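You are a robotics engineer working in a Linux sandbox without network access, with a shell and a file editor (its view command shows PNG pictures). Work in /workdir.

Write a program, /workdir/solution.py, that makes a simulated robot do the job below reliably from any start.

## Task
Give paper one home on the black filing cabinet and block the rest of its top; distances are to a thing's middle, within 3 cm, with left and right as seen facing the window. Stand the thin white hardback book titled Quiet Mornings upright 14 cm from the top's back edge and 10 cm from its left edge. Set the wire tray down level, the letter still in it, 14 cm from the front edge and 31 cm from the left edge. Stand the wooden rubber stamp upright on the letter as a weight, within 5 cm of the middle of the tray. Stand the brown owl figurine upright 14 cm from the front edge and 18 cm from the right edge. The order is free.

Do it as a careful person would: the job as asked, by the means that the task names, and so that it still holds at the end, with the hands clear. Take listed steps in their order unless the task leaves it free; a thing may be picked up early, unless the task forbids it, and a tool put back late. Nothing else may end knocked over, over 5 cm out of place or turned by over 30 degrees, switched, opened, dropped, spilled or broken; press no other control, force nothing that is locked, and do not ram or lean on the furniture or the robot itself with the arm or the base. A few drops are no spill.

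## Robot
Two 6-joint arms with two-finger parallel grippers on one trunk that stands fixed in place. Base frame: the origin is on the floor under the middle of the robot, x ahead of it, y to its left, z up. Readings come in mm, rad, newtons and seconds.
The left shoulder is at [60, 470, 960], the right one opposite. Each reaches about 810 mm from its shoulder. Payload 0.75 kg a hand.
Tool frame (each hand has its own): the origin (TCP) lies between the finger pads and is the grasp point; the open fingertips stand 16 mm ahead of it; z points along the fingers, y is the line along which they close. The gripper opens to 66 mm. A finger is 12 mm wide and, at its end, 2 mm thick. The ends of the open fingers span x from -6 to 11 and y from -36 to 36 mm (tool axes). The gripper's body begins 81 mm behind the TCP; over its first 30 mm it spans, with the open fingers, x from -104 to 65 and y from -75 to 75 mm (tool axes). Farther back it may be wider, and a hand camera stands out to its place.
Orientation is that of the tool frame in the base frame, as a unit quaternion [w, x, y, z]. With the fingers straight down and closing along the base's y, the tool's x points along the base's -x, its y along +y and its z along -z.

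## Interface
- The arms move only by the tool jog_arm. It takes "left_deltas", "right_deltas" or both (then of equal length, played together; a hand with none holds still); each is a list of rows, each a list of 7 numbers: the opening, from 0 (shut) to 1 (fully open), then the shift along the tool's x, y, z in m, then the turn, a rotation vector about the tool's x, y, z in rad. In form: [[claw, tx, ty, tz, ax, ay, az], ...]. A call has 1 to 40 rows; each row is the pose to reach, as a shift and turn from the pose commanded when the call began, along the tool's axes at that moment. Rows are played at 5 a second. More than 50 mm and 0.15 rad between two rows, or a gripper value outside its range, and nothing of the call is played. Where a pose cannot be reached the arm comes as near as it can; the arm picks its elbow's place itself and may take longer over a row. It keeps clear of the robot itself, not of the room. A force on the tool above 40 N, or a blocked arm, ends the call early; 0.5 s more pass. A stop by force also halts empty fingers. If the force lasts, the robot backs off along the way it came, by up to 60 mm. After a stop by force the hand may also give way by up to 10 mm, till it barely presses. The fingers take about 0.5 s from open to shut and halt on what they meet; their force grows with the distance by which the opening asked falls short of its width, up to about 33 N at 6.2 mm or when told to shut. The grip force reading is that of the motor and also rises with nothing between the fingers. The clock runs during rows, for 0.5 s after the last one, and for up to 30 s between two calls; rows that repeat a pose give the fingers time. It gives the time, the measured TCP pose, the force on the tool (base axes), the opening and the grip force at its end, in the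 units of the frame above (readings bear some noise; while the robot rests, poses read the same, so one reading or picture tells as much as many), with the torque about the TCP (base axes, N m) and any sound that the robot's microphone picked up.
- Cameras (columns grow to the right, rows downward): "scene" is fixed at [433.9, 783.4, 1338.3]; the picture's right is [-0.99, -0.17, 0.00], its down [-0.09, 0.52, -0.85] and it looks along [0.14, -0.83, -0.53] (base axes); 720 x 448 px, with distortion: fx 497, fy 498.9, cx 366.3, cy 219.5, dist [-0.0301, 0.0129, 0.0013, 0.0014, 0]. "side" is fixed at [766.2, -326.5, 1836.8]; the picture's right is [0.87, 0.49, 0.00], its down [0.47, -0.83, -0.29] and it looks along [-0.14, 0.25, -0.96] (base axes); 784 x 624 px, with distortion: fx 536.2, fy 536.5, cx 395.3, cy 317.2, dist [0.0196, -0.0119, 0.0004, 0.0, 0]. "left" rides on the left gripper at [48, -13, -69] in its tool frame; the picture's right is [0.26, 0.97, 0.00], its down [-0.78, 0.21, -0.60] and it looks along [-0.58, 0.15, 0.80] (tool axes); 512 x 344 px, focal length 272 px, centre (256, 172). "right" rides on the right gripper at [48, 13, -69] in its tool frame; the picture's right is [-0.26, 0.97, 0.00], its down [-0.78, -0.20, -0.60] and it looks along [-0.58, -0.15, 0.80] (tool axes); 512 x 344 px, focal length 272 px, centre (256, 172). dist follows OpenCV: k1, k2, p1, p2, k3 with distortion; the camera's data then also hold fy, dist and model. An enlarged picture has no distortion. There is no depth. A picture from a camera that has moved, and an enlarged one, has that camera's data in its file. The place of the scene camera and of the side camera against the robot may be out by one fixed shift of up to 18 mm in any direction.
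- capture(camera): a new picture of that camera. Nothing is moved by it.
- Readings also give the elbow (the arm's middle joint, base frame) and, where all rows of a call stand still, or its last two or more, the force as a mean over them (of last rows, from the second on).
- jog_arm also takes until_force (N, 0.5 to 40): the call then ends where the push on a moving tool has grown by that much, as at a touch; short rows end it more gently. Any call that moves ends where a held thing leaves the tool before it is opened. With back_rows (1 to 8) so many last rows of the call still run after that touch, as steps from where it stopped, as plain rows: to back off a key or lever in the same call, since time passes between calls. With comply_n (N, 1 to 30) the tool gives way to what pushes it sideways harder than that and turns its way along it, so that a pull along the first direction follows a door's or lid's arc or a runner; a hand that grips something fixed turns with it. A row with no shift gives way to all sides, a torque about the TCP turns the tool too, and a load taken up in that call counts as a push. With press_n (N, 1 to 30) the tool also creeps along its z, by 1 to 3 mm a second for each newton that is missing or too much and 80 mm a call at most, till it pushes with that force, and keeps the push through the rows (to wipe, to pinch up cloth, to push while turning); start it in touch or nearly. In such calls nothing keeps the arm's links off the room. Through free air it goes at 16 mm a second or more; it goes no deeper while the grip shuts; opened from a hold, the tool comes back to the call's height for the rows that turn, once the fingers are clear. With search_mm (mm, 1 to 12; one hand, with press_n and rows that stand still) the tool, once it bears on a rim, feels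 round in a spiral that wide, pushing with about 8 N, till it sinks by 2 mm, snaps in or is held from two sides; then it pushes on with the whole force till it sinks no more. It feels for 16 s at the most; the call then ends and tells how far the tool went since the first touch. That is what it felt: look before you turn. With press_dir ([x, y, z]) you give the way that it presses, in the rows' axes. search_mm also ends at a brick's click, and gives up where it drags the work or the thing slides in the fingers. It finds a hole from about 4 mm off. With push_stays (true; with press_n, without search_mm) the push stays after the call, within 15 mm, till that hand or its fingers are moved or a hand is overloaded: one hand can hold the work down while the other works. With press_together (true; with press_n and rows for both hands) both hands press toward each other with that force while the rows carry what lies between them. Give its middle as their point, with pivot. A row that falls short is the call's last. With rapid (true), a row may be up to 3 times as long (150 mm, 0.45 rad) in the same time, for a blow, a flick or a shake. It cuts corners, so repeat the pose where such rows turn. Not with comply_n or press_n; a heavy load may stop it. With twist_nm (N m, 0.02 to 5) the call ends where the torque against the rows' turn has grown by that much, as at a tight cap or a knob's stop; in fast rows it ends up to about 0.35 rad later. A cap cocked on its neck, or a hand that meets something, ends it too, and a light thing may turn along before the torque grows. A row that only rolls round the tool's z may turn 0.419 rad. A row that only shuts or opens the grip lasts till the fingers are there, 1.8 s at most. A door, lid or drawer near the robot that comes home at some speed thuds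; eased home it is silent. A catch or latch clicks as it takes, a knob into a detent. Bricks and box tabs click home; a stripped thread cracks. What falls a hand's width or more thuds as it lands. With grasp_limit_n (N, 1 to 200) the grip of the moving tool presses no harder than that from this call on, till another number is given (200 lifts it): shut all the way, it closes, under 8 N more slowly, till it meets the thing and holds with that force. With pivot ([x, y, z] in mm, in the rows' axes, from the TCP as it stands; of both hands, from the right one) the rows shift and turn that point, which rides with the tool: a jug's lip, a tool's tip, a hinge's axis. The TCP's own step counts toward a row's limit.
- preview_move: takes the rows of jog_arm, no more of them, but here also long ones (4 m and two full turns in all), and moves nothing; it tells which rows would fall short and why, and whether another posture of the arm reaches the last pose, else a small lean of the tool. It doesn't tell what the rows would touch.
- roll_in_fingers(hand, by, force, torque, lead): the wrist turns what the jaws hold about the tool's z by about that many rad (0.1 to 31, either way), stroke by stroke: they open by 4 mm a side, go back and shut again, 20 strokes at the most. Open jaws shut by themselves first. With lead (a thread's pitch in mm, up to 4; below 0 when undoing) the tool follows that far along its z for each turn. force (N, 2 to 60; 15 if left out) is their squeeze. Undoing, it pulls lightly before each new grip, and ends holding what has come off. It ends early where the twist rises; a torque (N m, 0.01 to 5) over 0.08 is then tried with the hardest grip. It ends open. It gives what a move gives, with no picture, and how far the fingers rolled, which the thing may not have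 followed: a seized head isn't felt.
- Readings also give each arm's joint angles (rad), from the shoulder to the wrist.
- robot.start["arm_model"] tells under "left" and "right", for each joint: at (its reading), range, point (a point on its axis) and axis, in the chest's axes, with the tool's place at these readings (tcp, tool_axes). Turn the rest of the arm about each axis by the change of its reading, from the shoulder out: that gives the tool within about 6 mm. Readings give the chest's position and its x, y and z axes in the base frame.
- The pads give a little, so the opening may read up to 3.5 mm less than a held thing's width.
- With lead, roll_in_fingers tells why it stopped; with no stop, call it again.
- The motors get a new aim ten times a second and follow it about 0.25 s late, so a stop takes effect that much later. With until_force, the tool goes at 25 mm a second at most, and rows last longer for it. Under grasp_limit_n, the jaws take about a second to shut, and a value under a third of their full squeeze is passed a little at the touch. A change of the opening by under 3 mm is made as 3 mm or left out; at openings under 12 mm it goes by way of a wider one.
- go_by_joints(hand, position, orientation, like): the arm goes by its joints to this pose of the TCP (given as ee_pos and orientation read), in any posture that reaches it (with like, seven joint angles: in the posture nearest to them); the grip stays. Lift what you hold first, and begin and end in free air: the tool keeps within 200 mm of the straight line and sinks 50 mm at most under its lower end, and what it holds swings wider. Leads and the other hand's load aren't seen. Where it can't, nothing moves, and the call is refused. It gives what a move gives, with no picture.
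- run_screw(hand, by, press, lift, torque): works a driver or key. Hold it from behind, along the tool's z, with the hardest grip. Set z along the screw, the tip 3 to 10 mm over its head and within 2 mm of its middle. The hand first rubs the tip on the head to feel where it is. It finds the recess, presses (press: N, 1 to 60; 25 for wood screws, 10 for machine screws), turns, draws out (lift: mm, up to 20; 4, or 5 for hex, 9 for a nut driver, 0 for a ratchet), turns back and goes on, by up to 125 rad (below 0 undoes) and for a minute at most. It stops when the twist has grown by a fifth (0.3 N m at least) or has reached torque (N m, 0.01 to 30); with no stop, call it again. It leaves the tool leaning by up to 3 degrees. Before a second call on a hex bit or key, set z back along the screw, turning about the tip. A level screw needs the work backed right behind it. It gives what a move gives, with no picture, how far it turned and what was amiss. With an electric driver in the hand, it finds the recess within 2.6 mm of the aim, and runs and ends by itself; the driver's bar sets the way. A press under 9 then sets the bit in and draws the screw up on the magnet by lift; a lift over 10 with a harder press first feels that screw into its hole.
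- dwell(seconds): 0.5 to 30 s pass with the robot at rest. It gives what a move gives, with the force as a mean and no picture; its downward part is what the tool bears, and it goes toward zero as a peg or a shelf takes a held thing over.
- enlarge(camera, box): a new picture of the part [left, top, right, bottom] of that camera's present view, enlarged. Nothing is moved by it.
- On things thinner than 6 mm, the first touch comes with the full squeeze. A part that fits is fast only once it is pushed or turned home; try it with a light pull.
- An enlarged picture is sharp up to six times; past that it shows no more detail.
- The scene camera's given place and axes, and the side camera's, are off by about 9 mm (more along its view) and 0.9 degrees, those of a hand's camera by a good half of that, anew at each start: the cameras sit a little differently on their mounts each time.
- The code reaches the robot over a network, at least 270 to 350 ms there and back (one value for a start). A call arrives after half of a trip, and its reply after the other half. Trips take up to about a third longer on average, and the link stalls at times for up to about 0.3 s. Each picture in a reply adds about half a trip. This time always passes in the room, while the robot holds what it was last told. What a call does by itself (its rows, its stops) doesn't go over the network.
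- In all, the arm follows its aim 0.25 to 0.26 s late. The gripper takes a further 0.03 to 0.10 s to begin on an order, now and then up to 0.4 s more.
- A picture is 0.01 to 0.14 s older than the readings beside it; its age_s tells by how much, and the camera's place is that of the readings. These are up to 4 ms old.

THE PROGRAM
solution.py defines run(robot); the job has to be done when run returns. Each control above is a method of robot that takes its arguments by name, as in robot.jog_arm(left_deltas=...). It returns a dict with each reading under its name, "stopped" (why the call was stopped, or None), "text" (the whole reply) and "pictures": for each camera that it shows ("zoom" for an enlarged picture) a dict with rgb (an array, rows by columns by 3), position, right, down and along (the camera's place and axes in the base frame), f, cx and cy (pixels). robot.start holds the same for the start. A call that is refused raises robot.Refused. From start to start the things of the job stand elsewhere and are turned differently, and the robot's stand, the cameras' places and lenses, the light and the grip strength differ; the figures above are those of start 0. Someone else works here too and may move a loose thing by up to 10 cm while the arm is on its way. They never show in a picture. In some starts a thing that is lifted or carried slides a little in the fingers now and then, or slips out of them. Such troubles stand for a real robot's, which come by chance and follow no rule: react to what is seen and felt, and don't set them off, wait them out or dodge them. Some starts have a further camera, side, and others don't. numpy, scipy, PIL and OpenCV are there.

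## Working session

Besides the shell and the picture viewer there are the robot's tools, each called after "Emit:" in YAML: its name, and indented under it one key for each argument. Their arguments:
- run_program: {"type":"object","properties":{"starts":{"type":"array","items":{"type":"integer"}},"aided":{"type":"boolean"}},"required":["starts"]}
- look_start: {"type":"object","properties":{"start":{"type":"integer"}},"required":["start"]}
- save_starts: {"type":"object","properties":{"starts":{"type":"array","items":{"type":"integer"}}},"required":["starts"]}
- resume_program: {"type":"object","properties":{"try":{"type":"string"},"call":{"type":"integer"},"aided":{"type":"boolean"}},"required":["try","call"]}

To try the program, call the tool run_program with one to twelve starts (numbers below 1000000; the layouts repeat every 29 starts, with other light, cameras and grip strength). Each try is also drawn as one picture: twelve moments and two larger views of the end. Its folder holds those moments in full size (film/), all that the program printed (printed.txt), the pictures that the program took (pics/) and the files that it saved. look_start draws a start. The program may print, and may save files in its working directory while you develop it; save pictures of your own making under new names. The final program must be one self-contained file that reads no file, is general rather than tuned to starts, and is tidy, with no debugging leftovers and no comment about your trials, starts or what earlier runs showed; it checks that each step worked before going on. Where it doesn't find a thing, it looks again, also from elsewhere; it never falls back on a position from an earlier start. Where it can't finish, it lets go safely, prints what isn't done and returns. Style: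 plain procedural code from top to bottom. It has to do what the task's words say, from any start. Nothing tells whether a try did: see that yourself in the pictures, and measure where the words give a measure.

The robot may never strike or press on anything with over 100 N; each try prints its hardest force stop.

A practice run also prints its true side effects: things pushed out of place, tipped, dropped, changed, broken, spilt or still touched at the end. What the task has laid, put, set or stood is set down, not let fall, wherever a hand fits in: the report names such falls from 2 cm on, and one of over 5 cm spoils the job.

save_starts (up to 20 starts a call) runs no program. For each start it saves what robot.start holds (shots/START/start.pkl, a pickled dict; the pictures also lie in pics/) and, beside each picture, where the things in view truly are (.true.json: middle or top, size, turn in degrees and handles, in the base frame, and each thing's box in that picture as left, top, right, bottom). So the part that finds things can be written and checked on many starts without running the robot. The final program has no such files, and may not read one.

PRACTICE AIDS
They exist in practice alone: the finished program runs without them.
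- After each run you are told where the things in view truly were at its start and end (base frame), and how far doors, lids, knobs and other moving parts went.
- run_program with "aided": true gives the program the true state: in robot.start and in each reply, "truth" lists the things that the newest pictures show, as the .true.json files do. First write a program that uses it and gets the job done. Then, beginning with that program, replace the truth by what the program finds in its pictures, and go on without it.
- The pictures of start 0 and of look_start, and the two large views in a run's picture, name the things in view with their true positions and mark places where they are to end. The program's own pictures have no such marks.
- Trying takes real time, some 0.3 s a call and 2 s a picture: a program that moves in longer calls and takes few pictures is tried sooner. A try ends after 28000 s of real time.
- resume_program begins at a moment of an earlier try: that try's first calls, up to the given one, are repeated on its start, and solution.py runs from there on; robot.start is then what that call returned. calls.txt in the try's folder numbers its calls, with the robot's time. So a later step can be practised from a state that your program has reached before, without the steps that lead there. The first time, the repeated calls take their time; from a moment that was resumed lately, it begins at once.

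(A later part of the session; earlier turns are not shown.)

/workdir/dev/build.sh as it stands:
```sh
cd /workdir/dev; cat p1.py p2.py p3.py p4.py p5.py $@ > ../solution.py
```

```bash
cd /workdir/dev; cat p5.py; cat dbg.py; cat lg.sh
```

```text
# ---------------------------------------------------------------- finding the things

# Joint angles from which a hand looks over the cabinet; the same angles give the other arm the mirrored pose.
CALIBRATION_VIEWS = [(0.6, 0.1, 1.2, 0, 1.7, 0.2), (0.62, 0.42, 0.7, 0, 2.1, 0), (0.55, 0.2, 0.8, 0, 1.7, -1.4),
                     (0.7, 0, 1.5, -0.9, 0.8, -2.2)]
OVERVIEWS = [(0.45, 0, 1.3, -0.3, 0.9, -2.7), (0.3, 0.3, 1.0, 0.3, 1.1, -2.9), (0.4, 0.35, 0.6, 0, 1.6, -2.9),
             (0.4, -0.1, 1.1, 0, 1.1, -2.9)]
FURTHER_VIEWS = [(0.15, 0.1, 1.0, 0, 1.35, -2.9), (0.65, 0.2, 0.8, 0, 1.3, -2.9), (0.8, 0.3, 0.8, -0.3, 1.3, -2.5)]
WATCHING = np.array([0.3, 0.15, 1.0, 0.3, 1.1, -2.65])  # the idle hand looks at the other one's work
ORDER = ("book", "tray", "stamp", "owl")
THINGS = ("letter", *ORDER)
SUPPORT_NEEDED = {"cabinet": 0.5, "letter": 0.75, "tray": 0.6, "book": 0.6, "owl": 0.65, "stamp": 0.65}


def photograph(w, hands=HANDS):
    return [locate(w, develop(w, hand, w.robot.capture(camera=hand)["pictures"][hand])) for hand in hands]


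def tour(w, views):
    pics = []
    for q in views:
        travel(w, {hand: np.array(q, float) for hand in HANDS})
        pics += photograph(w)
    return pics


def shown(w, name, pics, strictness=1.0):
    """Whether the pictures show the thing where it is taken to be."""
    share, in_view = support(w, name, pics)
    return share > strictness * SUPPORT_NEEDED[name] and in_view > 80


def calibrate(w, pics, overviews):
    """Work out the arms' errors and all the things' places from these pictures; tell whether that came out well."""
    w.things = {}
    for arm in w.arms.values():
        arm.errors[:] = 0
    silhouettes = [finger_silhouette(w, [pic for pic in pics if pic.hand == hand]) for hand in HANDS]
    for pic in pics:
        pic.shake[:], pic.edges = 0, {}
        locate(w, pic)
    find_cabinet(w, pics)
    fit(w, pics, ["cabinet"], (14, 12, 10, 8), silhouettes)
    w.things = {}
    search(w, "letter", overviews, AHEAD @ pose(TRAY_FLOOR * UP), (250, 400), 11)
    search(w, "book", overviews, AHEAD, (250, 400), 11)
    w.things["tray"] = pose(-TRAY_FLOOR * UP) @ w.things["letter"]
    fit(w, pics, list(w.things), (14, 12, 10, 8, 6, 5, 4, 3), silhouettes)
    search(w, "cabinet", pics, AHEAD, (100, 200), 5)
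    fit(w, pics, list(w.things), (4, 3), silhouettes)
    for name in ("owl", "stamp"):
        search(w, name, overviews, w.things["cabinet"], (250, 400), 5)
    fit(w, pics, list(w.things), (5, 4, 3, 3, 2, 2), silhouettes)
    return all(shown(w, name, pics) for name in w.things)


def survey(w):
    """Look the cabinet over from several sides, and from further ones if anything stays unclear."""
    travel(w, {hand: arm.q + [0, -0.1, -0.25, 0, 0.25, 0] for hand, arm in w.arms.items()})
    pics, overviews = tour(w, CALIBRATION_VIEWS), tour(w, OVERVIEWS)
    if not calibrate(w, pics + overviews, overviews):
        overviews += tour(w, FURTHER_VIEWS)
        calibrate(w, pics + overviews, overviews)
    w.lost = {name for name in w.things if not shown(w, name, pics + overviews)}
    if "cabinet" in w.lost:
        raise Trouble("the cabinet's top was not found")


def apart(w, first, second):
    return length((w.things[first] - w.things[second])[:2, 3])


def at_rest(w, name, T):
    """The upright pose under T in which a thing stands on the top, or the stamp on the letter."""
    x, y, _ = np.abs(apply(inv(w.things["tray"]), T[:3, 3]))
    in_tray = name == "letter" or name == "stamp" and x < TRAY_X and y < TRAY_Y
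    return pose((*T[:2, 3], TOP_HEIGHT + TRAY_FLOOR * in_tray), yaw_of(T) * UP)


def follow(w, name, pics):
    """Fit a thing where it was last; if it is not there, search round about. Tell whether it was found."""
    before = w.things[name]
    by_letter = name == "tray" and "letter" not in w.lost
    fit(w, pics, [name], (8, 6, 4, 3, 2))
    if not shown(w, name, pics) or by_letter and apart(w, "tray", "letter") > 35:
        for pic in pics:
            pic.shake[:] = 0
            locate(w, pic)
        middle = (*w.things["letter"][:2, 3], TOP_HEIGHT) if by_letter else before[:3, 3]
        search(w, name, pics, pose(middle), (0, 0) if by_letter else (200, 200), 7)
        w.things[name] = at_rest(w, name, w.things[name])
        fit(w, pics, [name], (8, 6, 4, 3, 2))
    found = shown(w, name, pics)
    if not found:
        w.things[name] = before
    return found


def look_around(w):
    """Bring the places of all things up to date, from further views if the first ones leave anything out."""
    pics, w.lost = [], set(THINGS)
    for views in (OVERVIEWS, FURTHER_VIEWS):
        if w.lost:
            pics += tour(w, views)
            for name in THINGS:
                w.lost = w.lost - {name} if follow(w, name, pics) else w.lost | {name}


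def look_closely(w, name, hands, leeway=18):
    """Fit a thing that these hands are at. Gives, for each hand, where that hand's own readings would put it;
    None if it is not within the leeway of where it was taken to be."""
    before = dict(w.things)
    pics = photograph(w, [hand for hand in HANDS if name != "book" or hand not in hands])  # the book fills its hand's view
    for pic in pics:
        pic.doubt = 2.5 if pic.hand in hands else 1.0
    reaches = (28, 20, 16, 12, 8, 6, 4, 3, 2) if name in ("stamp", "owl") else (16, 12, 8, 6, 4, 3, 2)
    fit(w, pics, ["letter", "tray"] if name == "tray" else [name], reaches)
    place = w.things[name]
    if not shown(w, name, pics, 0.75) or length((place - before[name])[:3, 3]) > leeway:
        w.things = before
        return None
    for pic in pics:
        w.arms[pic.hand].shake = pic.shake
    seen = {pic.hand: true_tool(w.arms[pic.hand]) @ inv(pic.tool) @ place for pic in pics}
    return {hand: pose((seen.get(hand, place) - place)[:3, 3]) @ place for hand in hands}


# ---------------------------------------------------------------- planning a move

BACK_OFF = {"book": 120, "tray": 70, "stamp": 80, "owl": 85}  # from here the hand looks and goes straight in
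PAD = pose((-3, 0, -4))  # the tool, from the point between the fingers at which a thing is taken
DEEP = pose((-1.5, 0, 4))  # the same for a wire or knob, which needs room to slide without leaving the fingers
LIFT = 16.0


def grip_options(w, name, hand, start):
    """The ways to hold a thing with this hand, as (cost, tool pose in the thing's frame)."""
    heading = bearing(w.arms[hand], start[:3, 3]) - yaw_of(start)
    if name == "book":
        near_end = pose(turn=(np.cos(heading) < 0) * np.pi * UP)
        return [(65 - depth + 20 * abs(pitch - 0.2), near_end @ aim((depth - BOOK_DEPTH / 2, 0, 170), 0, pitch))
                for depth in (65, 60, 55, 45, 35, 25) for pitch in np.arange(0, 0.6, 0.05)]
    if name == "tray":
        side = 1 if hand == "left" else -1
        return [(40 * lean + 20 * slant,
                 pose((4, side * TRAY_Y, RIM_HEIGHT), (-side * lean, 0, 0)) @ aim((0, 0, 0), 0, np.pi / 2 - slant) @ DEEP)
                for lean in np.arange(0, 1.1, 0.1) for slant in np.arange(0, 0.9, 0.1)]
    if name == "stamp":
        return [(20 * abs(pitch - 1.15) + 15 * abs(swerve), aim(KNOB_HEIGHT * UP, heading + swerve, pitch) @ DEEP)
                for pitch in np.arange(0.25, 1.5, 0.1) for swerve in steps_to(1.21, 0.3)]
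    by_neck = [(20 * abs(pitch - 0.6) + 15 * abs(abs(swerve) - 0.3) + 8 * (roll == 0),
                aim(OWL_NECK * UP, heading + swerve, pitch, roll) @ PAD)
               for pitch in np.arange(0.2, 1.1, 0.05) for swerve in steps_to(0.91, 0.15) for roll in (np.pi, 0)]
    by_tips = [(40 + 4 * short, aim(OWL_HEAD * UP, heading + swerve, pitch) @ PAD @ pose((0, 0, -short)))
               for short in (6, 12, 17, 22) for pitch in np.arange(0.2, 0.5, 0.05) for swerve in (-0.25, -0.15, 0.15, 0.25)]
    return by_neck + by_tips


def strain(arm, q, tool):
    """The cost of a posture near the arm's full stretch, a straight wrist or the end of a joint's range."""
    return max(0, stretch(arm, tool) - 565) / 2 + 60 * max(0, 0.35 - q[4]) + 300 * max(0, 0.05 - leeway(arm, q))


def best_grip(w, name, hand, places):
    """The cheapest grip that takes the thing through all these places with room to spare, and its cost."""
    arm, best = w.arms[hand], (np.inf, None)
    stations = [(places[0], BACK_OFF[name]), *[(place, 0) for place in places], (places[-1], BACK_OFF[name])]
    for cost, grip in sorted(grip_options(w, name, hand, places[0]), key=lambda option: option[0]):
        q = None
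        for place, back in stations:
            tool = place @ grip @ pose((0, 0, -back))
            before, q = q, solve(arm, tool, q) if cost < best[0] else None
            reached = q is not None and (before is None or np.abs(q - before).max() < 1.6)
            gap = room(w, hand, q, w.things | {name: place}, name) if reached else -1
            cost += np.inf if gap < 0 else max(0, 12 - gap) + strain(arm, q, tool)
        if cost < best[0]:
            best = (cost, grip)
    return best


def on_letter(T):
    return T[2, 3] > TOP_HEIGHT + TRAY_FLOOR / 2


def way(name, start, end):
    """The poses through which a thing is carried: low, but over the tray's wall and clear of the stone at the back."""
    up = pose((LIFT + (RIM_HEIGHT + 8) * (on_letter(start) != on_letter(end))) * UP)
    corners = [up @ start, up @ end]
    if name == "tray" and start[0, 3] > end[0, 3] + 30:
        corners.insert(1, pose((end[0, 3] - start[0, 3], 0, 0)) @ up @ start)
    places = corners[:1]
    for A, B in zip(corners, corners[1:]):
        count = int(length((B - A)[:3, 3]) / {"book": 26, "tray": 70}.get(name, 120)) + 1
        places += [blend(A, B, (k + 1) / count) for k in range(count)]
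    return places


def plan(w, name, goal):
    """The pose in which the thing is to end at this point, and for each hand that takes it a grip at its start and end."""
    start = w.things[name]
    if name == "tray":
        end = pose(goal, yaw_of(w.things["cabinet"]) * UP)
        grips = {hand: [best_grip(w, name, hand, [place])[1] for place in (start, end)] for hand in HANDS}
    else:
        choices = []
        for hand, arm in w.arms.items():
            turn = bearing(arm, goal) - bearing(arm, start[:3, 3])
            square = wrap(2 * (yaw_of(w.things["cabinet"]) - yaw_of(start))) / 2
            for turn in square + steps_to(0.5, 0.05) if name == "book" else turn + steps_to(0.4, 0.4):
                end = pose(goal, (yaw_of(start) + turn) * UP)
                places = way(name, start, end)
                cost, grip = best_grip(w, name, hand, [start, places[0], places[len(places) // 2], end])
                if name == "book" and grip is not None:  # it is heavy, so the shoulder had better not rise on its way
                    cost += abs(stretch(arm, end @ grip) - stretch(arm, start @ grip) - 8)
                choices.append((cost + 5 * abs(turn), end, {hand: [grip, grip]}))
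        _, end, grips = min(choices, key=lambda choice: choice[0])
    if any(grip is None for pair in grips.values() for grip in pair):
        raise Trouble("no hand can reach it")
    return end, grips


# ---------------------------------------------------------------- moving a thing

PLAY = {"book": 6.0, "tray": 4.0, "stamp": 3.0, "owl": 3.5}  # how far off its grip a hand may be
GRIP_WIDTH = {"book": (14, 27), "tray": (-1, 14), "stamp": (20, 34), "owl": (34, 62)}
WEIGHT = {"book": 7.0, "tray": 3.0, "stamp": 0.5, "owl": 2.0}  # roughly, in N


def sight(w, name, grips):
    """Where the hands must be to take a thing, by a fresh look at it."""
    seen = look_closely(w, name, grips)
    if not seen:
        raise Trouble("it was not where it had been seen")
    return {hand: seen[hand] @ pair[0] for hand, pair in grips.items()}


def shut_on(w, name, grips, end):
    """Take hold of a thing. The hold has its way's ends and, for each hand, its grips, its gap and how it sits off its grip."""
    bear(w, grips, 0.0)
    set_fingers(w, grips, 0.0)
    start, gaps = w.things[name], {hand: w.arms[hand].gap for hand in grips}
    if not all(GRIP_WIDTH[name][0] < gap < GRIP_WIDTH[name][1] for gap in gaps.values()):
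        raise Trouble("the fingers did not shut on it")
    offsets = {hand: inv(start @ pair[0]) @ true_tool(w.arms[hand]) for hand, pair in grips.items()}
    w.held = name
    bear(w, grips, WEIGHT[name])
    return SimpleNamespace(start=start, end=end, grips=grips, gaps=gaps, offsets=offsets)


def tools_at(hold, place):
    """Where the hands are when the held thing is at this place; their grips change evenly along its way."""
    gone, left = (length((place - T)[:2, 3]) for T in (hold.start, hold.end))
    return {hand: place @ blend(*pair, gone / (gone + left)) @ hold.offsets[hand] for hand, pair in hold.grips.items()}


def misses_at(w, hold, place):
    """For each hand, how far it is from holding the thing at this place."""
    return np.array([(true_tool(w.arms[hand]) - T)[:3, 3] for hand, T in tools_at(hold, place).items()])


def holding(w, hold):
    """The hands that still have the thing between their fingers."""
    return [hand for hand, gap in hold.gaps.items() if w.arms[hand].gap >= max(GRIP_WIDTH[w.held][0], gap / 10)]


def watch_book(w, hold):
    """See with the idle hand's camera whether the book has slid in the fingers, and allow for that."""
    for hand, (grip, _) in hold.grips.items():
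        tool = true_tool(w.arms[hand])
        w.things["book"] = hanging = tool @ inv(grip @ hold.offsets[hand])
        if look_closely(w, "book", [hand], 45) and length((w.things["book"] - hanging)[:3, 3]) > 6:
            hold.offsets[hand] = inv(w.things["book"] @ grip) @ tool
        if length(hold.offsets[hand][:3, 3]) > 40:
            raise Trouble("it slid too far in the fingers")


def carry_to(w, hold, place):
    """Carry the held thing one step, and make sure that it is still in the fingers."""
    for _ in range(6):
        glide(w, tools_at(hold, place))
        if len(holding(w, hold)) < len(hold.grips):
            raise Trouble("it slipped from the fingers")
        if w.held == "book":
            watch_book(w, hold)
        misses = misses_at(w, hold, place)
        w.things[w.held] = pose(misses.mean(axis=0)) @ place
        if length(misses[:, :2]).max() < (20 if w.held == "book" else 10) and misses[:, 2].min() > -6:
            return


def hover_on_letter(w, hold):
    """Bring the stamp upright to just over the letter; pressed on at a slant, it would drive the paper from under it."""
    for hand, tool in tools_at(hold, hold.end).items():
        arm = w.arms[hand]
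        glide(w, {hand: pose(30 * UP) @ tool})
        w.things["stamp"] = true_tool(arm) @ inv(tool) @ hold.end
        seen = look_closely(w, "stamp", [hand])
        righted = hold.end @ inv(seen[hand]) @ true_tool(arm) if seen else None
        sure = seen and all(solve(arm, pose(height * UP) @ righted, arm.q) is not None for height in (30, 6))
        tool = righted if sure else tool
        for height in (16, 10, 6) if sure else (20, 12):
            if (true_tool(arm) - tool)[2, 3] > height + 1:
                glide(w, {hand: pose(height * UP) @ tool})


def set_down(w, hold, hands):
    tools = tools_at(hold, at_rest(w, w.held, w.things[w.held]))
    touch_down(w, hands, np.mean([(true_tool(w.arms[hand]) - tools[hand])[2, 3] for hand in hands]))


def carry(w, hold):
    """Take the held thing to the end of its way and set it down; if that fails, set it down where that is safe."""
    places = way(w.held, hold.start, hold.end)
    try:
        for place in places:
            carry_to(w, hold, place)
        if on_letter(hold.end):
            hover_on_letter(w, hold)
        else:
            set_down(w, hold, hold.grips)
    except Trouble:
        if holding(w, hold):
            if w.things[w.held][2, 3] > TOP_HEIGHT + RIM_HEIGHT:  # it may be over the tray's wall
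                glide(w, tools_at(hold, places[0]))
                w.things[w.held] = places[0]
            set_down(w, hold, holding(w, hold))
        raise


def let_go(w, name, hands):
    """Open the hands and draw them back. Shut fingers may be right beside a thing, so they first open only part way."""
    w.held = None
    bear(w, hands, 0.0)
    set_fingers(w, hands, FULL_OPENING if all(w.arms[hand].gap > 14 for hand in hands) else 30.0, 8)
    try:
        glide(w, {hand: true_tool(w.arms[hand]) @ pose((0, 0, -BACK_OFF[name])) for hand in hands})
    finally:
        set_fingers(w, hands, FULL_OPENING)


def move_thing(w, name, goal):
    """Take a thing, stand it with its foot's middle at the goal, and draw the hands back."""
    if name in w.lost:
        raise Trouble("it was not found")
    end, grips = plan(w, name, goal)
    back = pose((0, 0, -BACK_OFF[name]))
    travel(w, {hand: solve(arm, w.things[name] @ grips[hand][0] @ back) if hand in grips else WATCHING
               for hand, arm in w.arms.items()})
    tools = sight(w, name, grips)
    settle(w, {hand: T @ back for hand, T in tools.items()}, PLAY[name])
    letter_in_tray = inv(w.things["tray"]) @ w.things["letter"]
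    try:
        settle(w, tools, PLAY[name])
        settle(w, sight(w, name, grips), PLAY[name])
        carry(w, shut_on(w, name, grips, end))
        w.things[name] = end
    except Trouble:
        w.things[name] = at_rest(w, name, w.things[name])
        raise
    finally:
        w.things["letter"] = w.things["tray"] @ letter_in_tray
        let_go(w, name, grips)


# ---------------------------------------------------------------- the job

def goal_of(w, name):
    """Where the task wants a thing's foot."""
    if name == "stamp":
        return np.array([*w.things["tray"][:2, 3], TOP_HEIGHT + TRAY_FLOOR])
    front, back, left, right = -TOP_DEPTH / 2, TOP_DEPTH / 2, TOP_WIDTH / 2, -TOP_WIDTH / 2
    x, y = {"book": (back - 140, left - 100), "tray": (front + 140, left - 310), "owl": (front + 140, right + 180)}[name]
    return apply(w.things["cabinet"], (x, y, 0))


def in_place(w, name):
    """Whether the last look showed a thing where it belongs, with a margin for the look's own error."""
    if name in w.lost:
        return False
    if name == "letter":
        return apart(w, "letter", "tray") < 45
    return length(w.things[name][:2, 3] - goal_of(w, name)[:2]) < (35 if name == "stamp" else 19)


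def next_move(w):
    """The next thing to move and its goal; the stamp waits near the front left corner till book and tray are done."""
    name = next((name for name in ORDER if not in_place(w, name)), None)
    x, y, _ = apply(inv(w.things["cabinet"]), w.things["stamp"][:3, 3])
    if name in ("book", "tray") and not in_place(w, "stamp") and (x > -90 or y < 318):
        return "stamp", apply(w.things["cabinet"], (-165, 342, 0))
    return name and (name, goal_of(w, name))


def work(w):
    """Move the things one by one, and after each move look at what has come of it."""
    troubles = 0
    for _ in range(14):
        step = next_move(w)
        if not step or troubles > 4:
            return
        try:
            move_thing(w, *step)
        except Trouble as trouble:
            print(f"The {step[0]}: {trouble}.")
            troubles += 1
        look_around(w)


def run(robot):
    arms = {hand: read_arm(robot.start, hand) for hand in HANDS}
    w = SimpleNamespace(robot=robot, arms=arms, things={}, lost=set(THINGS), held=None)
    note(w, robot.start)
    try:
        survey(w)
        work(w)
    except Trouble as trouble:
        print(f"Stopped: {trouble}.")
    undone = [name for name in THINGS if not in_place(w, name)]
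    print("Not done, or not seen in place: " + ", ".join(undone) if undone else "All is in place.")


import pickle, traceback, time as _time
np.set_printoptions(precision=1, suppress=True, linewidth=200)
LOG = open('log.txt', 'w', buffering=1); PICS = []; JOGS = []; TRUTH = {}; NOW = {'t': 0, 'n': 0}; SNAP = True
KEYS = {'book': 'hardback book', 'tray': 'wire letter tray', 'stamp': 'rubber stamp', 'owl': 'owl figurine', 'letter': 'letter'}
def log(*a): print(f"[{NOW['n']} {NOW['t']:.0f}s]", *a, file=LOG)
class Spy:
    def __init__(s, r): s.r = r; s.start = r.start; s.Refused = r.Refused; s.see(r.start)
    def see(s, o):
        NOW['t'] = o.get('t', NOW['t'])
        for t in o.get('truth') or []: TRUTH[t['name'] + ('_t' if 'top' in t else '')] = dict(t, n=NOW['n'])
    def __getattr__(s, k):
        def f(**a):
            o = getattr(s.r, k)(**a); NOW['n'] += 1; s.see(o)
            if k == 'jog_arm': JOGS.append(dict(n=NOW['n'], t=NOW['t'], a=a, st=o['stopped'], **{h: {k: o[h + '_' + k] for k in ('joint angles', 'ee_pos', 'orientation', 'wrist_force', 'torque', 'opening')} for h in HANDS}))
            if o.get('stopped'): log('STOPPED', o['stopped'])
            if 'sound' in o['text'].lower() or 'thud' in o['text'].lower(): log('SOUND', [l for l in o['text'].split('\n') if 'sound' in l.lower() or 'thud' in l.lower()])
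            return o
        return f
def tstr(n):
    t = TRUTH.get(KEYS[n])
    if not t: return '-'
    return f"@{t['n']} {np.int32(t['centre'])} yaw {t.get('yaw')} z {np.int32(t.get('foot_top_z', [0]))} tilt {t.get('tilt')}" 
def snap(w, tag):
    if SNAP and tag not in ('shut', 'near') and (CUR[0] != 'book' or tag != 'way'): photograph(w, ['right'] if CUR[0] == 'book' else CUR[1][:1])
    log(tag, CUR[0], *[f"{h[0]} {true_tool(a)[:3, 3]} gap {a.gap} F {np.int32(a.force)}" for h, a in w.arms.items() if h in CUR[1]], tstr(CUR[0]))
CUR = [None, ()]
def _wrap(name, before=None, after=None):
    f = globals()[name]
    def g(*a, **k):
        if before: before(*a, **k)
        r = f(*a, **k)
        if after: after(r, *a, **k)
        return r
    globals()[name] = g
def _pics(r, w, *a):
    for p in r: p.n = NOW['n']; PICS.append(dict(n=NOW['n'], hand=p.hand, rgb=p.rgb, q=p.q, qs={h: a.q for h, a in w.arms.items()}, gap=w.arms[p.hand].gap, mount=p.mount, f=p.f, truth=dict(TRUTH), things=dict(w.things), errors=w.arms[p.hand].errors.copy()))
_wrap('photograph', after=_pics)
def _est(w, n): return f"{w.things[n][:3, 3]} {np.degrees(yaw_of(w.things[n])):.1f}"
_wrap('calibrate', after=lambda r, w, pics, o: [log('cal', r, n, _est(w, n), '%.2f %.0f' % support(w, n, pics), tstr(n) if n in KEYS else TRUTH.get('filing cabinet top_t', {}).get('top')) for n in w.things])
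_wrap('follow', after=lambda r, w, n, pics: log('follow', r, n, 200, _est(w, n), '%.2f %.0f' % support(w, n, pics), tstr(n)))
def _plan(r, w, n, g):
    CUR[:] = n, tuple(r[1]); log('plan', n, r[0][:3, 3], {h: (w.things[n] @ p[0])[:3, 2].round(2).tolist() for h, p in r[1].items()})
_wrap('shown', after=lambda r, w, n, pics, s=1: s < 1 and log('close', r, n, _est(w, n), 'tilt %.1f' % np.degrees(np.arccos(min(1, w.things[n][2, 2]))), '%.2f %.0f' % support(w, n, pics), *[p.shake[3:] for p in pics], tstr(n)))
_wrap('plan', after=_plan)
_wrap('glide', after=lambda r, w, g, *a: log('  glide', *[(true_tool(w.arms[h]) - T)[:3, 3] for h, T in g.items()]))
_wrap('shut_on', after=lambda r, w, *a: snap(w, 'shut'))
_wrap('carry_to', after=lambda r, w, *a: snap(w, 'way'))
_wrap('watch_book', after=lambda r, w, hold: log('  offs', *[np.r_[T[:3, 3], np.degrees(turn_of(T))] for T in hold.offsets.values()]))
_wrap('let_go', before=lambda w, *a: snap(w, 'down'))
_run = run
def run(robot):
    global print
    import builtins; _p = builtins.print; print = lambda *a, **k: (_p(*a, **k) if k else (_p(str(a[0])[:60], *a[1:]), log('PRINT', *a)))
    try: _run(Spy(robot))
    except Exception: log(traceback.format_exc()); print(traceback.format_exc()[-300:])
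    finally: pickle.dump(dict(start={k: v for k, v in robot.start.items()}, pics=PICS, jogs=JOGS), open('pics.pkl', 'wb'))
grep -v "follow True.* 200 \|cal True\| rest \| off " /workdir/runs/$1/log.txt | sed 's/(the readings.*//; s/the force on the tool passed its limit at//; s/STOPPED stopped in//; s/  */ /g; s/\[ /[/g'
```

```bash
cd /workdir/dev; sh build.sh dbg.py; python -c "import ast;ast.parse(open('../solution.py').read())"
```

```text
(no output)
```

Emit:
run_program:
  starts: [29,58,71,61,84,35,48,50]
  aided: true

```text
start 29: the program ran to its end; ended at 575 s after 243 calls; force stops 0; side effects: none; picture: runs/020_start29/film.png
truly, at the start (base frame, mm): hardback book middle [733.0, 129.0, 903.0], turned -90.0 degrees; filing cabinet top top [640.0, -45.0, 780.0], turned -90.0 degrees; wire letter tray middle [530.0, -272.0, 818.0], turned -89.0 degrees; rubber stamp middle [505.0, 204.0, 819.0], turned -36.0 degrees; wire letter tray top [530.0, -271.0, 784.0], turned -89.0 degrees; owl figurine middle [720.0, -368.0, 831.0], turned -86.0 degrees; letter middle [527.0, -271.0, 784.0], its own corners [[421.0, -412.0, 784.0], [637.0, -409.0, 784.0], [633.0, -130.0, 785.0], [417.0, -133.0, 784.0]], 100% lying open
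truly, at the end (base frame, mm): hardback book middle [757.0, 251.0, 903.0], turned -70.0 degrees; filing cabinet top top [640.0, -45.0, 780.0], turned -90.0 degrees; wire letter tray middle [532.0, 36.0, 818.0], turned -90.0 degrees; rubber stamp middle [534.0, 39.0, 823.0], turned -50.0 degrees; wire letter tray top [531.0, 37.0, 784.0], turned -90.0 degrees; owl figurine middle [529.0, -260.0, 831.0], turned -73.0 degrees
truly, parts that move: sixth blind slat turns from 0 (shut) to 85 (open) degrees: 0 at the start, 0 to 0 on the way, 0 at the end; fifth blind slat turns from 0 (shut) to 85 (open) degrees: 0 at the start, 0 to 0 on the way, 0 at the end; seventh blind slat turns from 0 (shut) to 85 (open) degrees: 0 at the start, 0 to 0 on the way, 0 at the end; fourth blind slat turns from 0 (shut) to 85 (open) degrees: 0 at the start, 0 to 0 on the way, 0 at the end; eighth blind slat turns from 0 (shut) to 85 (open) degrees: 0 at the start, 0 to 0 on the way, 0 at the end; upper file drawer slides from 0 (shut) to 360 (open) mm: 0 at the start, 0 to 0 on the way, 0 at the end; third blind slat turns from 0 (shut) to 85 (open) degrees: 0 at the start, 0 to 0 on the way, 0 at the end; second blind slat turns from 0 (shut) to 85 (open) degrees: 0 at the start, 0 to 0 on the way, 0 at the end
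All is in place.

start 58: the program ran to its end; ended at 612 s after 258 calls; force stops 0; side effects: none; picture: runs/020_start58/film.png
truly, at the start (base frame, mm): hardback book middle [733.0, 129.0, 903.0], turned -90.0 degrees; filing cabinet top top [640.0, -45.0, 780.0], turned -90.0 degrees; wire letter tray middle [530.0, -272.0, 818.0], turned -89.0 degrees; rubber stamp middle [505.0, 204.0, 819.0], turned -36.0 degrees; wire letter tray top [530.0, -271.0, 784.0], turned -89.0 degrees; owl figurine middle [720.0, -368.0, 831.0], turned -86.0 degrees; mouse mat middle [393.0, 692.0, 784.0], turned -90.0 degrees; computer mouse middle [427.0, 669.0, 796.0], turned -106.0 degrees; mouse wheel middle [450.0, 662.0, 803.0], turned to 0.0 degrees (shut 0.0, open 360.0); memory stick middle [301.0, 777.0, 782.0], turned -86.0 degrees; pad plus key middle [412.0, 880.0, 795.0], slid to -0.0 (shut 0.0, open 1.0); pad minus key middle [434.0, 881.0, 795.0], slid to -0.0 (shut 0.0, open 1.0); pad equals key middle [412.0, 899.0, 795.0], slid to -0.0 (shut 0.0, open 1.0); pad star key middle [455.0, 882.0, 795.0], slid to -0.0 (shut 0.0, open 1.0); pad three key middle [433.0, 900.0, 795.0], slid to -0.0 (shut 0.0, open 1.0); drinking glass middle [596.0, 746.0, 840.0], turned -90.0 degrees
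truly, at the end (base frame, mm): hardback book middle [755.0, 252.0, 903.0], turned -70.0 degrees; filing cabinet top top [640.0, -45.0, 780.0], turned -90.0 degrees; wire letter tray middle [529.0, 40.0, 818.0], turned -90.0 degrees; rubber stamp middle [547.0, 36.0, 824.0], turned -16.0 degrees; wire letter tray top [529.0, 41.0, 784.0], turned -90.0 degrees; owl figurine middle [524.0, -256.0, 831.0], turned -74.0 degrees
truly, parts that move: mouse wheel turns from 0 (shut) to 360 (open) degrees: 0 at the start, 0 to 0 on the way, 0 at the end; pad plus key slides from 0 (shut) to 1 (open) mm: -0 at the start, -0 to -0 on the way, -0 at the end; pad minus key slides from 0 (shut) to 1 (open) mm: -0 at the start, -0 to -0 on the way, -0 at the end; pad equals key slides from 0 (shut) to 1 (open) mm: -0 at the start, -0 to -0 on the way, -0 at the end; pad star key slides from 0 (shut) to 1 (open) mm: -0 at the start, -0 to -0 on the way, -0 at the end; pad three key slides from 0 (shut) to 1 (open) mm: -0 at the start, -0 to -0 on the way, -0 at the end; sixth blind slat turns from 0 (shut) to 85 (open) degrees: 0 at the start, 0 to 0 on the way, 0 at the end; fifth blind slat turns from 0 (shut) to 85 (open) degrees: 0 at the start, 0 to 0 on the way, 0 at the end
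The owl: it was not where it had been seen.
All is in place.

start 71: the program ran to its end; ended at 681 s after 281 calls; force stops 1, the hardest at 40 N; side effects: none; picture: runs/020_start71/film.png
truly, at the start (base frame, mm): hardback book middle [733.0, 179.0, 903.0], turned -90.0 degrees; filing cabinet top top [640.0, 5.0, 780.0], turned -90.0 degrees; wire letter tray middle [528.0, -261.0, 818.0], turned -89.0 degrees; rubber stamp middle [438.0, 308.0, 819.0], turned -126.0 degrees; wire letter tray top [528.0, -260.0, 784.0], turned -89.0 degrees; owl figurine middle [779.0, -221.0, 831.0], turned -8.0 degrees; mouse mat middle [393.0, 742.0, 784.0], turned -90.0 degrees; stylus middle [288.0, 749.0, 781.0], turned -90.0 degrees; computer mouse middle [427.0, 719.0, 796.0], turned -106.0 degrees; small eraser middle [274.0, 740.0, 780.0], turned -88.0 degrees; mouse wheel middle [450.0, 712.0, 803.0], turned to 0.0 degrees (shut 0.0, open 360.0); memory stick middle [301.0, 827.0, 782.0], turned -86.0 degrees; pad plus key middle [412.0, 930.0, 795.0], slid to -0.0 (shut 0.0, open 1.0); pad minus key middle [434.0, 931.0, 795.0], slid to -0.0 (shut 0.0, open 1.0); pad equals key middle [412.0, 949.0, 795.0], slid to -0.0 (shut 0.0, open 1.0); pad star key middle [455.0, 932.0, 795.0], slid to -0.0 (shut 0.0, open 1.0)
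truly, at the end (base frame, mm): hardback book middle [756.0, 301.0, 903.0], turned -72.0 degrees; filing cabinet top top [640.0, 5.0, 780.0], turned -90.0 degrees; wire letter tray middle [530.0, 97.0, 818.0], turned -90.0 degrees; rubber stamp middle [531.0, 92.0, 823.0], turned -112.0 degrees; wire letter tray top [529.0, 98.0, 784.0], turned -90.0 degrees; owl figurine middle [530.0, -207.0, 831.0], turned -21.0 degrees
truly, parts that move: mouse wheel turns from 0 (shut) to 360 (open) degrees: 0 at the start, 0 to 0 on the way, 0 at the end; pad plus key slides from 0 (shut) to 1 (open) mm: -0 at the start, -0 to -0 on the way, -0 at the end; pad minus key slides from 0 (shut) to 1 (open) mm: -0 at the start, -0 to -0 on the way, -0 at the end; pad equals key slides from 0 (shut) to 1 (open) mm: -0 at the start, -0 to -0 on the way, -0 at the end; pad star key slides from 0 (shut) to 1 (open) mm: -0 at the start, -0 to -0 on the way, -0 at the end; sixth blind slat turns from 0 (shut) to 85 (open) degrees: 0 at the start, 0 to 0 on the way, 0 at the end; fifth blind slat turns from 0 (shut) to 85 (open) degrees: 0 at the start, 0 to 0 on the way, 0 at the end; seventh blind slat turns from 0 (shut) to 85 (open) degrees: 0 at the start, 0 to 0 on the way, 0 at the end
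The tray: it slipped from the fingers.
All is in place.

start 61: the program ran to its end; ended at 603 s after 247 calls; force stops 1, the hardest at 40 N; side effects: none; picture: runs/020_start61/film.png
truly, at the start (base frame, mm): hardback book middle [683.0, 179.0, 903.0], turned -90.0 degrees; filing cabinet top top [590.0, 5.0, 780.0], turned -90.0 degrees; wire letter tray middle [429.0, -252.0, 818.0], turned -89.0 degrees; rubber stamp middle [569.0, 338.0, 819.0], turned 130.0 degrees; wire letter tray top [429.0, -251.0, 784.0], turned -89.0 degrees; owl figurine middle [783.0, -222.0, 831.0], turned 69.0 degrees; mouse wheel middle [400.0, 712.0, 803.0], turned to 0.0 degrees (shut 0.0, open 360.0); computer mouse middle [377.0, 719.0, 796.0], turned -106.0 degrees; mouse mat middle [343.0, 742.0, 784.0], turned -90.0 degrees; stylus middle [238.0, 749.0, 781.0], turned -90.0 degrees; small eraser middle [224.0, 740.0, 780.0], turned -88.0 degrees; memory stick middle [251.0, 827.0, 782.0], turned -86.0 degrees; drinking glass middle [546.0, 796.0, 840.0], turned -90.0 degrees; pad plus key middle [362.0, 930.0, 795.0], slid to -0.0 (shut 0.0, open 1.0); pad minus key middle [384.0, 931.0, 795.0], slid to -0.0 (shut 0.0, open 1.0); pad equals key middle [362.0, 949.0, 795.0], slid to -0.0 (shut 0.0, open 1.0)
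truly, at the end (base frame, mm): hardback book middle [707.0, 300.0, 903.0], turned -70.0 degrees; filing cabinet top top [590.0, 5.0, 780.0], turned -90.0 degrees; wire letter tray middle [485.0, 90.0, 818.0], turned -90.0 degrees; rubber stamp middle [486.0, 89.0, 823.0], turned 145.0 degrees; wire letter tray top [485.0, 90.0, 784.0], turned -90.0 degrees; owl figurine middle [476.0, -208.0, 831.0], turned 59.0 degrees
truly, parts that move: mouse wheel turns from 0 (shut) to 360 (open) degrees: 0 at the start, 0 to 0 on the way, 0 at the end; pad plus key slides from 0 (shut) to 1 (open) mm: -0 at the start, -0 to -0 on the way, -0 at the end; pad minus key slides from 0 (shut) to 1 (open) mm: -0 at the start, -0 to -0 on the way, -0 at the end; pad equals key slides from 0 (shut) to 1 (open) mm: -0 at the start, -0 to -0 on the way, -0 at the end; seventh blind slat turns from 0 (shut) to 85 (open) degrees: 0 at the start, 0 to 0 on the way, 0 at the end; eighth blind slat turns from 0 (shut) to 85 (open) degrees: 0 at the start, 0 to 0 on the way, 0 at the end; sixth blind slat turns from 0 (shut) to 85 (open) degrees: 0 at the start, 0 to 0 on the way, 0 at the end; ninth blind slat turns from 0 (shut) to 85 (open) degrees: 0 at the start, 0 to 0 on the way, 0 at the end
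All is in place.

start 84: the program ran to its end; ended at 600 s after 270 calls; force stops 0; side effects: stamp tipped; picture: runs/020_start84/film.png
truly, at the start (base frame, mm): hardback book middle [683.0, 79.0, 903.0], turned -90.0 degrees; filing cabinet top top [590.0, -95.0, 780.0], turned -90.0 degrees; wire letter tray middle [485.0, -265.0, 818.0], turned -89.0 degrees; rubber stamp middle [371.0, 237.0, 819.0], turned 35.0 degrees; wire letter tray top [485.0, -264.0, 784.0], turned -89.0 degrees; owl figurine middle [807.0, -362.0, 831.0], turned -164.0 degrees; letter middle [482.0, -264.0, 784.0], its own corners [[376.0, -405.0, 784.0], [592.0, -402.0, 784.0], [588.0, -123.0, 785.0], [372.0, -126.0, 784.0]], 100% lying open
truly, at the end (base frame, mm): hardback book middle [711.0, 199.0, 903.0], turned -68.0 degrees; filing cabinet top top [590.0, -95.0, 780.0], turned -90.0 degrees; wire letter tray middle [483.0, -7.0, 818.0], turned -90.0 degrees; rubber stamp middle [461.0, 33.0, 799.0], turned 26.0 degrees; wire letter tray top [483.0, -6.0, 784.0], turned -90.0 degrees; owl figurine middle [807.0, -362.0, 831.0], turned -164.0 degrees
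truly, parts that move: seventh blind slat turns from 0 (shut) to 85 (open) degrees: 0 at the start, 0 to 0 on the way, 0 at the end; eighth blind slat turns from 0 (shut) to 85 (open) degrees: 0 at the start, 0 to 0 on the way, 0 at the end; sixth blind slat turns from 0 (shut) to 85 (open) degrees: 0 at the start, 0 to 0 on the way, 0 at the end; ninth blind slat turns from 0 (shut) to 85 (open) degrees: 0 at the start, 0 to 0 on the way, 0 at the end; fifth blind slat turns from 0 (shut) to 85 (open) degrees: 0 at the start, 0 to 0 on the way, 0 at the end; fourth blind slat turns from 0 (shut) to 85 (open) degrees: 0 at the start, 0 to 0 on the way, 0 at the end; third blind slat turns from 0 (shut) to 85 (open) degrees: 0 at the start, 0 to 0 on the way, 0 at the end; second blind slat turns from 0 (shut) to 85 (open) degrees: 0 at the start, 0 to 0 on the way, 0 at the end
The stamp: it was not found.
The stamp: it was not found.
The stamp: it was not found.
The stamp: it was not found.
The stamp: it was not found.
Not done, or not seen in place: stamp, owl

start 35: the program ran to its end; ended at 548 s after 232 calls; force stops 0; side effects: none; picture: runs/020_start35/film.png
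truly, at the start (base frame, mm): hardback book middle [683.0, 179.0, 903.0], turned -90.0 degrees; filing cabinet top top [590.0, 5.0, 780.0], turned -90.0 degrees; wire letter tray middle [476.0, -151.0, 818.0], turned -89.0 degrees; rubber stamp middle [378.0, 352.0, 819.0], turned -71.0 degrees; wire letter tray top [476.0, -150.0, 784.0], turned -89.0 degrees; owl figurine middle [751.0, -339.0, 831.0], turned 27.0 degrees; mouse wheel middle [400.0, 712.0, 803.0], turned to 0.0 degrees (shut 0.0, open 360.0); computer mouse middle [377.0, 719.0, 796.0], turned -106.0 degrees; mouse mat middle [343.0, 742.0, 784.0], turned -90.0 degrees; stylus middle [238.0, 749.0, 781.0], turned -90.0 degrees; small eraser middle [224.0, 740.0, 780.0], turned -88.0 degrees; memory stick middle [251.0, 827.0, 782.0], turned -86.0 degrees; letter middle [473.0, -150.0, 784.0], its own corners [[367.0, -291.0, 784.0], [583.0, -288.0, 784.0], [579.0, -9.0, 785.0], [363.0, -12.0, 784.0]], 100% lying open; drinking glass middle [546.0, 796.0, 840.0], turned -90.0 degrees; pad plus key middle [362.0, 930.0, 795.0], slid to -0.0 (shut 0.0, open 1.0); pad minus key middle [384.0, 931.0, 795.0], slid to -0.0 (shut 0.0, open 1.0)
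truly, at the end (base frame, mm): hardback book middle [712.0, 293.0, 903.0], turned -71.0 degrees; filing cabinet top top [590.0, 5.0, 780.0], turned -90.0 degrees; wire letter tray middle [479.0, 89.0, 818.0], turned -90.0 degrees; rubber stamp middle [480.0, 87.0, 823.0], turned -67.0 degrees; wire letter tray top [478.0, 90.0, 784.0], turned -90.0 degrees; owl figurine middle [474.0, -204.0, 831.0], turned 25.0 degrees
truly, parts that move: mouse wheel turns from 0 (shut) to 360 (open) degrees: 0 at the start, 0 to 0 on the way, 0 at the end; pad plus key slides from 0 (shut) to 1 (open) mm: -0 at the start, -0 to -0 on the way, -0 at the end; pad minus key slides from 0 (shut) to 1 (open) mm: -0 at the start, -0 to -0 on the way, -0 at the end; seventh blind slat turns from 0 (shut) to 85 (open) degrees: 0 at the start, 0 to 0 on the way, 0 at the end; eighth blind slat turns from 0 (shut) to 85 (open) degrees: 0 at the start, 0 to 0 on the way, 0 at the end; sixth blind slat turns from 0 (shut) to 85 (open) degrees: 0 at the start, 0 to 0 on the way, 0 at the end; ninth blind slat turns from 0 (shut) to 85 (open) degrees: 0 at the start, 0 to 0 on the way, 0 at the end; fifth blind slat turns from 0 (shut) to 85 (open) degrees: 0 at the start, 0 to 0 on the way, 0 at the end
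The tray: it slipped from the fingers.
All is in place.

start 48: the program ran to its end; ended at 469 s after 198 calls; force stops 0; side effects: none; picture: runs/020_start48/film.png
truly, at the start (base frame, mm): hardback book middle [683.0, 129.0, 903.0], turned -90.0 degrees; filing cabinet top top [590.0, -45.0, 780.0], turned -90.0 degrees; wire letter tray middle [485.0, -222.0, 818.0], turned -89.0 degrees; rubber stamp middle [383.0, 329.0, 819.0], turned -159.0 degrees; wire letter tray top [485.0, -221.0, 784.0], turned -89.0 degrees; owl figurine middle [764.0, -391.0, 831.0], turned 135.0 degrees; letter middle [482.0, -221.0, 784.0], its own corners [[376.0, -362.0, 784.0], [592.0, -359.0, 784.0], [588.0, -80.0, 785.0], [372.0, -83.0, 784.0]], 100% lying open
truly, at the end (base frame, mm): hardback book middle [707.0, 250.0, 903.0], turned -70.0 degrees; filing cabinet top top [590.0, -45.0, 780.0], turned -90.0 degrees; wire letter tray middle [479.0, 43.0, 818.0], turned -90.0 degrees; rubber stamp middle [476.0, 43.0, 823.0], turned -155.0 degrees; wire letter tray top [479.0, 43.0, 784.0], turned -90.0 degrees; owl figurine middle [476.0, -258.0, 831.0], turned 131.0 degrees
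truly, parts that move: seventh blind slat turns from 0 (shut) to 85 (open) degrees: 0 at the start, 0 to 0 on the way, 0 at the end; eighth blind slat turns from 0 (shut) to 85 (open) degrees: 0 at the start, 0 to 0 on the way, 0 at the end; sixth blind slat turns from 0 (shut) to 85 (open) degrees: 0 at the start, 0 to 0 on the way, 0 at the end; ninth blind slat turns from 0 (shut) to 85 (open) degrees: 0 at the start, 0 to 0 on the way, 0 at the end; fifth blind slat turns from 0 (shut) to 85 (open) degrees: 0 at the start, 0 to 0 on the way, 0 at the end; tenth blind slat turns from 0 (shut) to 85 (open) degrees: 0 at the start, 0 to 0 on the way, 0 at the end; fourth blind slat turns from 0 (shut) to 85 (open) degrees: 0 at the start, 0 to 0 on the way, 0 at the end; third blind slat turns from 0 (shut) to 85 (open) degrees: 0 at the start, 0 to 0 on the way, 0 at the end
All is in place.

start 50: the program ran to its end; ended at 521 s after 228 calls; force stops 0; side effects: none; picture: runs/020_start50/film.png
truly, at the start (base frame, mm): hardback book middle [683.0, 179.0, 903.0], turned -90.0 degrees; filing cabinet top top [590.0, 5.0, 780.0], turned -90.0 degrees; wire letter tray middle [475.0, -103.0, 818.0], turned -89.0 degrees; rubber stamp middle [385.0, 314.0, 819.0], turned -140.0 degrees; wire letter tray top [475.0, -102.0, 784.0], turned -89.0 degrees; owl figurine middle [678.0, -312.0, 831.0], turned -93.0 degrees; mouse wheel middle [400.0, 712.0, 803.0], turned to 0.0 degrees (shut 0.0, open 360.0); computer mouse middle [377.0, 719.0, 796.0], turned -106.0 degrees; letter middle [472.0, -102.0, 784.0], its own corners [[366.0, -243.0, 784.0], [582.0, -240.0, 784.0], [578.0, 39.0, 785.0], [362.0, 36.0, 784.0]], 100% lying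 open; mouse mat middle [343.0, 742.0, 784.0], turned -90.0 degrees; stylus middle [238.0, 749.0, 781.0], turned -90.0 degrees; small eraser middle [224.0, 740.0, 780.0], turned -88.0 degrees; memory stick middle [251.0, 827.0, 782.0], turned -86.0 degrees; pad plus key middle [362.0, 930.0, 795.0], slid to -0.0 (shut 0.0, open 1.0); drinking glass middle [546.0, 796.0, 840.0], turned -90.0 degrees; pad minus key middle [384.0, 931.0, 795.0], slid to -0.0 (shut 0.0, open 1.0)
truly, at the end (base frame, mm): hardback book middle [710.0, 296.0, 903.0], turned -70.0 degrees; filing cabinet top top [590.0, 5.0, 780.0], turned -90.0 degrees; wire letter tray middle [479.0, 92.0, 818.0], turned -90.0 degrees; rubber stamp middle [476.0, 91.0, 823.0], turned -130.0 degrees; wire letter tray top [479.0, 93.0, 784.0], turned -90.0 degrees; owl figurine middle [474.0, -207.0, 831.0], turned -97.0 degrees
truly, parts that move: mouse wheel turns from 0 (shut) to 360 (open) degrees: 0 at the start, 0 to 0 on the way, 0 at the end; pad plus key slides from 0 (shut) to 1 (open) mm: -0 at the start, -0 to -0 on the way, -0 at the end; pad minus key slides from 0 (shut) to 1 (open) mm: -0 at the start, -0 to -0 on the way, -0 at the end; seventh blind slat turns from 0 (shut) to 85 (open) degrees: 0 at the start, 0 to 0 on the way, 0 at the end; eighth blind slat turns from 0 (shut) to 85 (open) degrees: 0 at the start, 0 to 0 on the way, 0 at the end; sixth blind slat turns from 0 (shut) to 85 (open) degrees: 0 at the start, 0 to 0 on the way, 0 at the end; ninth blind slat turns from 0 (shut) to 85 (open) degrees: 0 at the start, 0 to 0 on the way, 0 at the end; fifth blind slat turns from 0 (shut) to 85 (open) degrees: 0 at the start, 0 to 0 on the way, 0 at the end
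All is in place.
```

```bash
cd /workdir/dev; sh lg.sh 020_start84 | tail -60 | cut -c1-220
```

```text
[78 192s] close True tray [482.1 -267.7 780. ] 0.4 tilt 0.0 0.74 1280 [2.1 -0.6 5.4] [0.9 -2.9 2.5] @78 [485 -265 818] yaw -89.0 z [779 858] tilt 0
[81 199s] shut tray l [488.9 -91.3 856.5] gap 0.8 F [-6 8 0] r [492.6 -436. 855.6] gap 0.7 F [11 0 0] @81 [486 -262 819] yaw -89.0 z [779 859] tilt 0
[82 201s] glide [-0.5 -0.1 -1.9] [-0.4 -0.1 -0.5]
[83 201s] way tray l [488.6 -90.9 869.8] gap 0.8 F [2 -5 -10] r [491.4 -436.4 871.1] gap 0.6 F [-1 1 -10] @83 [485 -263 834] yaw -89.0 z [794 874] tilt 0
[84 206s] glide [-0.5 -0.2 1.3] [0.3 0.1 0.6]
[85 206s] way tray l [488.1 -27. 873.4] gap 0.7 F [17 -21 -6] r [490.4 -372.2 872.3] gap 0.6 F [-14 -3 -2] @85 [483 -198 835] yaw -89.0 z [793 877] tilt 1
[86 211s] glide [0.7 -0.1 0.4] [-0.1 -0.2 -1.6]
[87 211s] way tray l [488.9 36.9 872.8] gap 0.6 F [15 -16 -6] r [488.3 -308.3 870. ] gap 0.1 F [-15 -6 -1] @87 [481 -134 835] yaw -89.0 z [784 886] tilt 5
[88 216s] glide [-1.6 0.1 0. ] [0.2 -0.4 0.2]
[89 216s] way tray l [486.2 100.8 872.5] gap 0.6 F [19 -17 -5] r [486.8 -244.4 871.8] gap 0.1 F [-16 -7 -2] @89 [479 -71 835] yaw -89.0 z [783 887] tilt 5
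[90 221s] glide [-0.4 -0.1 1.1] [-0.4 -1. -2.1]
[91 221s] way tray l [487. 164.2 873.5] gap 0.4 F [8 -7 -8] r [484.5 -180.8 869.5] gap 0.1 F [-16 -11 -2] @91 [478 -6 834] yaw -90.0 z [783 885] tilt 5
[92 224s] glide [2.4 2. 1.4] [1.5 1.4 0.9]
[93 226s] glide [-0.8 -1.4 0.7] [-2.8 -1.3 -2.2]
[94 228s] glide [0.6 -0.4 1.5] [1.4 -0.3 2.4]
[95 230s] glide [0.5 -0.3 4.9] [0.4 0.3 6. ]
[96 232s] glide [1.4 0.3 5.6] [1.5 -0.2 5.6]
[97 232s] down tray l [491.1 164.3 857.5] gap 0.1 F [6 -4 20] r [486.5 -181. 852.3] gap 0.1 F [4 0 19] @97 [483 -7 818] yaw -90.0 z [779 858] tilt 0
[100 242s] glide [-1.5 -0.4 -15.3] [-1.9 -0.9 -10. ]
[113 267s] plan stamp [485.7 -9.4 784.5] {'left': [0.33, -0.25, -0.91]}
[116 279s] close True stamp [377.6 235.1 780. ] 34.6 tilt 0.0 0.74 465 [1.5 2.1 1.5] [-0.1 0.7 -0.8] @116 [371 237 819] yaw 35.0 z [780 858] tilt 0
[117 284s] glide [-2.1 1.7 -2.1]
[118 287s] glide [1.4 -0.3 -0.2]
[120 287s] close True stamp [376.4 236. 780. ] 33.6 tilt 0.0 0.72 655 [3.1 1.5 4.1] [0.1 0.6 -0.7] @120 [371 237 819] yaw 35.0 z [780 858] tilt 0
[121 290s] glide [2. -1.8 1.5]
[122 292s] glide [-1.1 -0.2 0.7]
[125 298s] shut stamp l [376.3 233.3 844.8] gap 24.4 F [0 0 0] @125 [371 237 820] yaw 35.0 z [780 859] tilt 0
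[126 302s] glide [-1.5 0.1 -3.2]
[127 302s] way stamp l [375.1 233.2 940.8] gap 24.4 F [0 0 -9] @127 [370 237 916] yaw 35.0 z [877 956] tilt 1
[128 307s] glide [0.8 0.9 1. ]
[129 307s] way stamp l [413.7 152.2 946.5] gap 24.4 F [-10 11 -3] @129 [408 155 922] yaw 32.0 z [883 961] tilt 0
[130 312s] glide [-0.1 -0.8 -3.2]
[131 312s] way stamp l [449. 68.7 943.8] gap 24.4 F [-14 15 -3] @131 [444 72 922] yaw 28.0 z [882 961] tilt 1
[132 317s] glide [-0.5 -0.8 -2.3]
[133 317s] way stamp l [484.9 -13. 946.2] gap 24.4 F [-20 24 -6] @133 [480 -9 926] yaw 24.0 z [886 965] tilt 1
[134 321s] glide [0.7 1.5 0.5]
[136 321s] close True stamp [484.1 -14.8 825.5] 23.7 tilt 3.1 0.69 565 [-2. -3. 0.4] [-0.1 0.7 -0.6] @136 [480 -7 863] yaw 24.0 z [823 903] tilt 2
[137 325s] glide [0.4 -1.4 -0. ]
[138 327s] glide [-0.6 -0.7 -1.3]
[139 329s] glide [-0.7 0.8 -0.2]
[140 329s] down stamp l [487.1 -11.2 845.1] gap 23.2 F [-7 6 1] @140 [482 -7 829] yaw 23.0 z [790 869] tilt 1
[143 339s] glide [-0.7 0.4 -1.2]
[156 363s] follow False stamp 200 [485.7 -9.4 784.5] 22.7 0.15 795 @156 [461 33 799] yaw 26.0 z [784 815] tilt 90
[165 380s] follow False stamp 200 [485.7 -9.4 784.5] 22.7 0.16 1304 @165 [461 33 799] yaw 26.0 z [784 815] tilt 90
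[165 380s] PRINT The stamp: it was not found.
[177 407s] follow False stamp 200 [485.7 -9.4 784.5] 22.7 0.18 814 @177 [461 33 799] yaw 26.0 z [784 815] tilt 90
[186 424s] follow False stamp 200 [485.7 -9.4 784.5] 22.7 0.18 1318 @186 [461 33 799] yaw 26.0 z [784 815] tilt 90
[186 424s] PRINT The stamp: it was not found.
[198 450s] follow False stamp 200 [485.7 -9.4 784.5] 22.7 0.18 820 @198 [461 33 799] yaw 26.0 z [784 815] tilt 90
[207 468s] follow False stamp 200 [485.7 -9.4 784.5] 22.7 0.17 1323 @207 [461 33 799] yaw 26.0 z [784 815] tilt 90
[207 468s] PRINT The stamp: it was not found.
[219 494s] follow False stamp 200 [485.7 -9.4 784.5] 22.7 0.19 806 @219 [461 33 799] yaw 26.0 z [784 815] tilt 90
[228 511s] follow False stamp 200 [485.7 -9.4 784.5] 22.7 0.19 1314 @228 [461 33 799] yaw 26.0 z [784 815] tilt 90
[228 511s] PRINT The stamp: it was not found.
[240 537s] follow False stamp 200 [485.7 -9.4 784.5] 22.7 0.18 808 @240 [461 33 799] yaw 26.0 z [784 815] tilt 90
[249 554s] follow False stamp 200 [485.7 -9.4 784.5] 22.7 0.18 1310 @249 [461 33 799] yaw 26.0 z [784 815] tilt 90
[249 554s] PRINT The stamp: it was not found.
[261 581s] follow False stamp 200 [485.7 -9.4 784.5] 22.7 0.17 815 @261 [461 33 799] yaw 26.0 z [784 815] tilt 90
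[270 598s] follow False stamp 200 [485.7 -9.4 784.5] 22.7 0.19 1322 @270 [461 33 799] yaw 26.0 z [784 815] tilt 90
[270 598s] PRINT Not done, or not seen in place: stamp, owl
```

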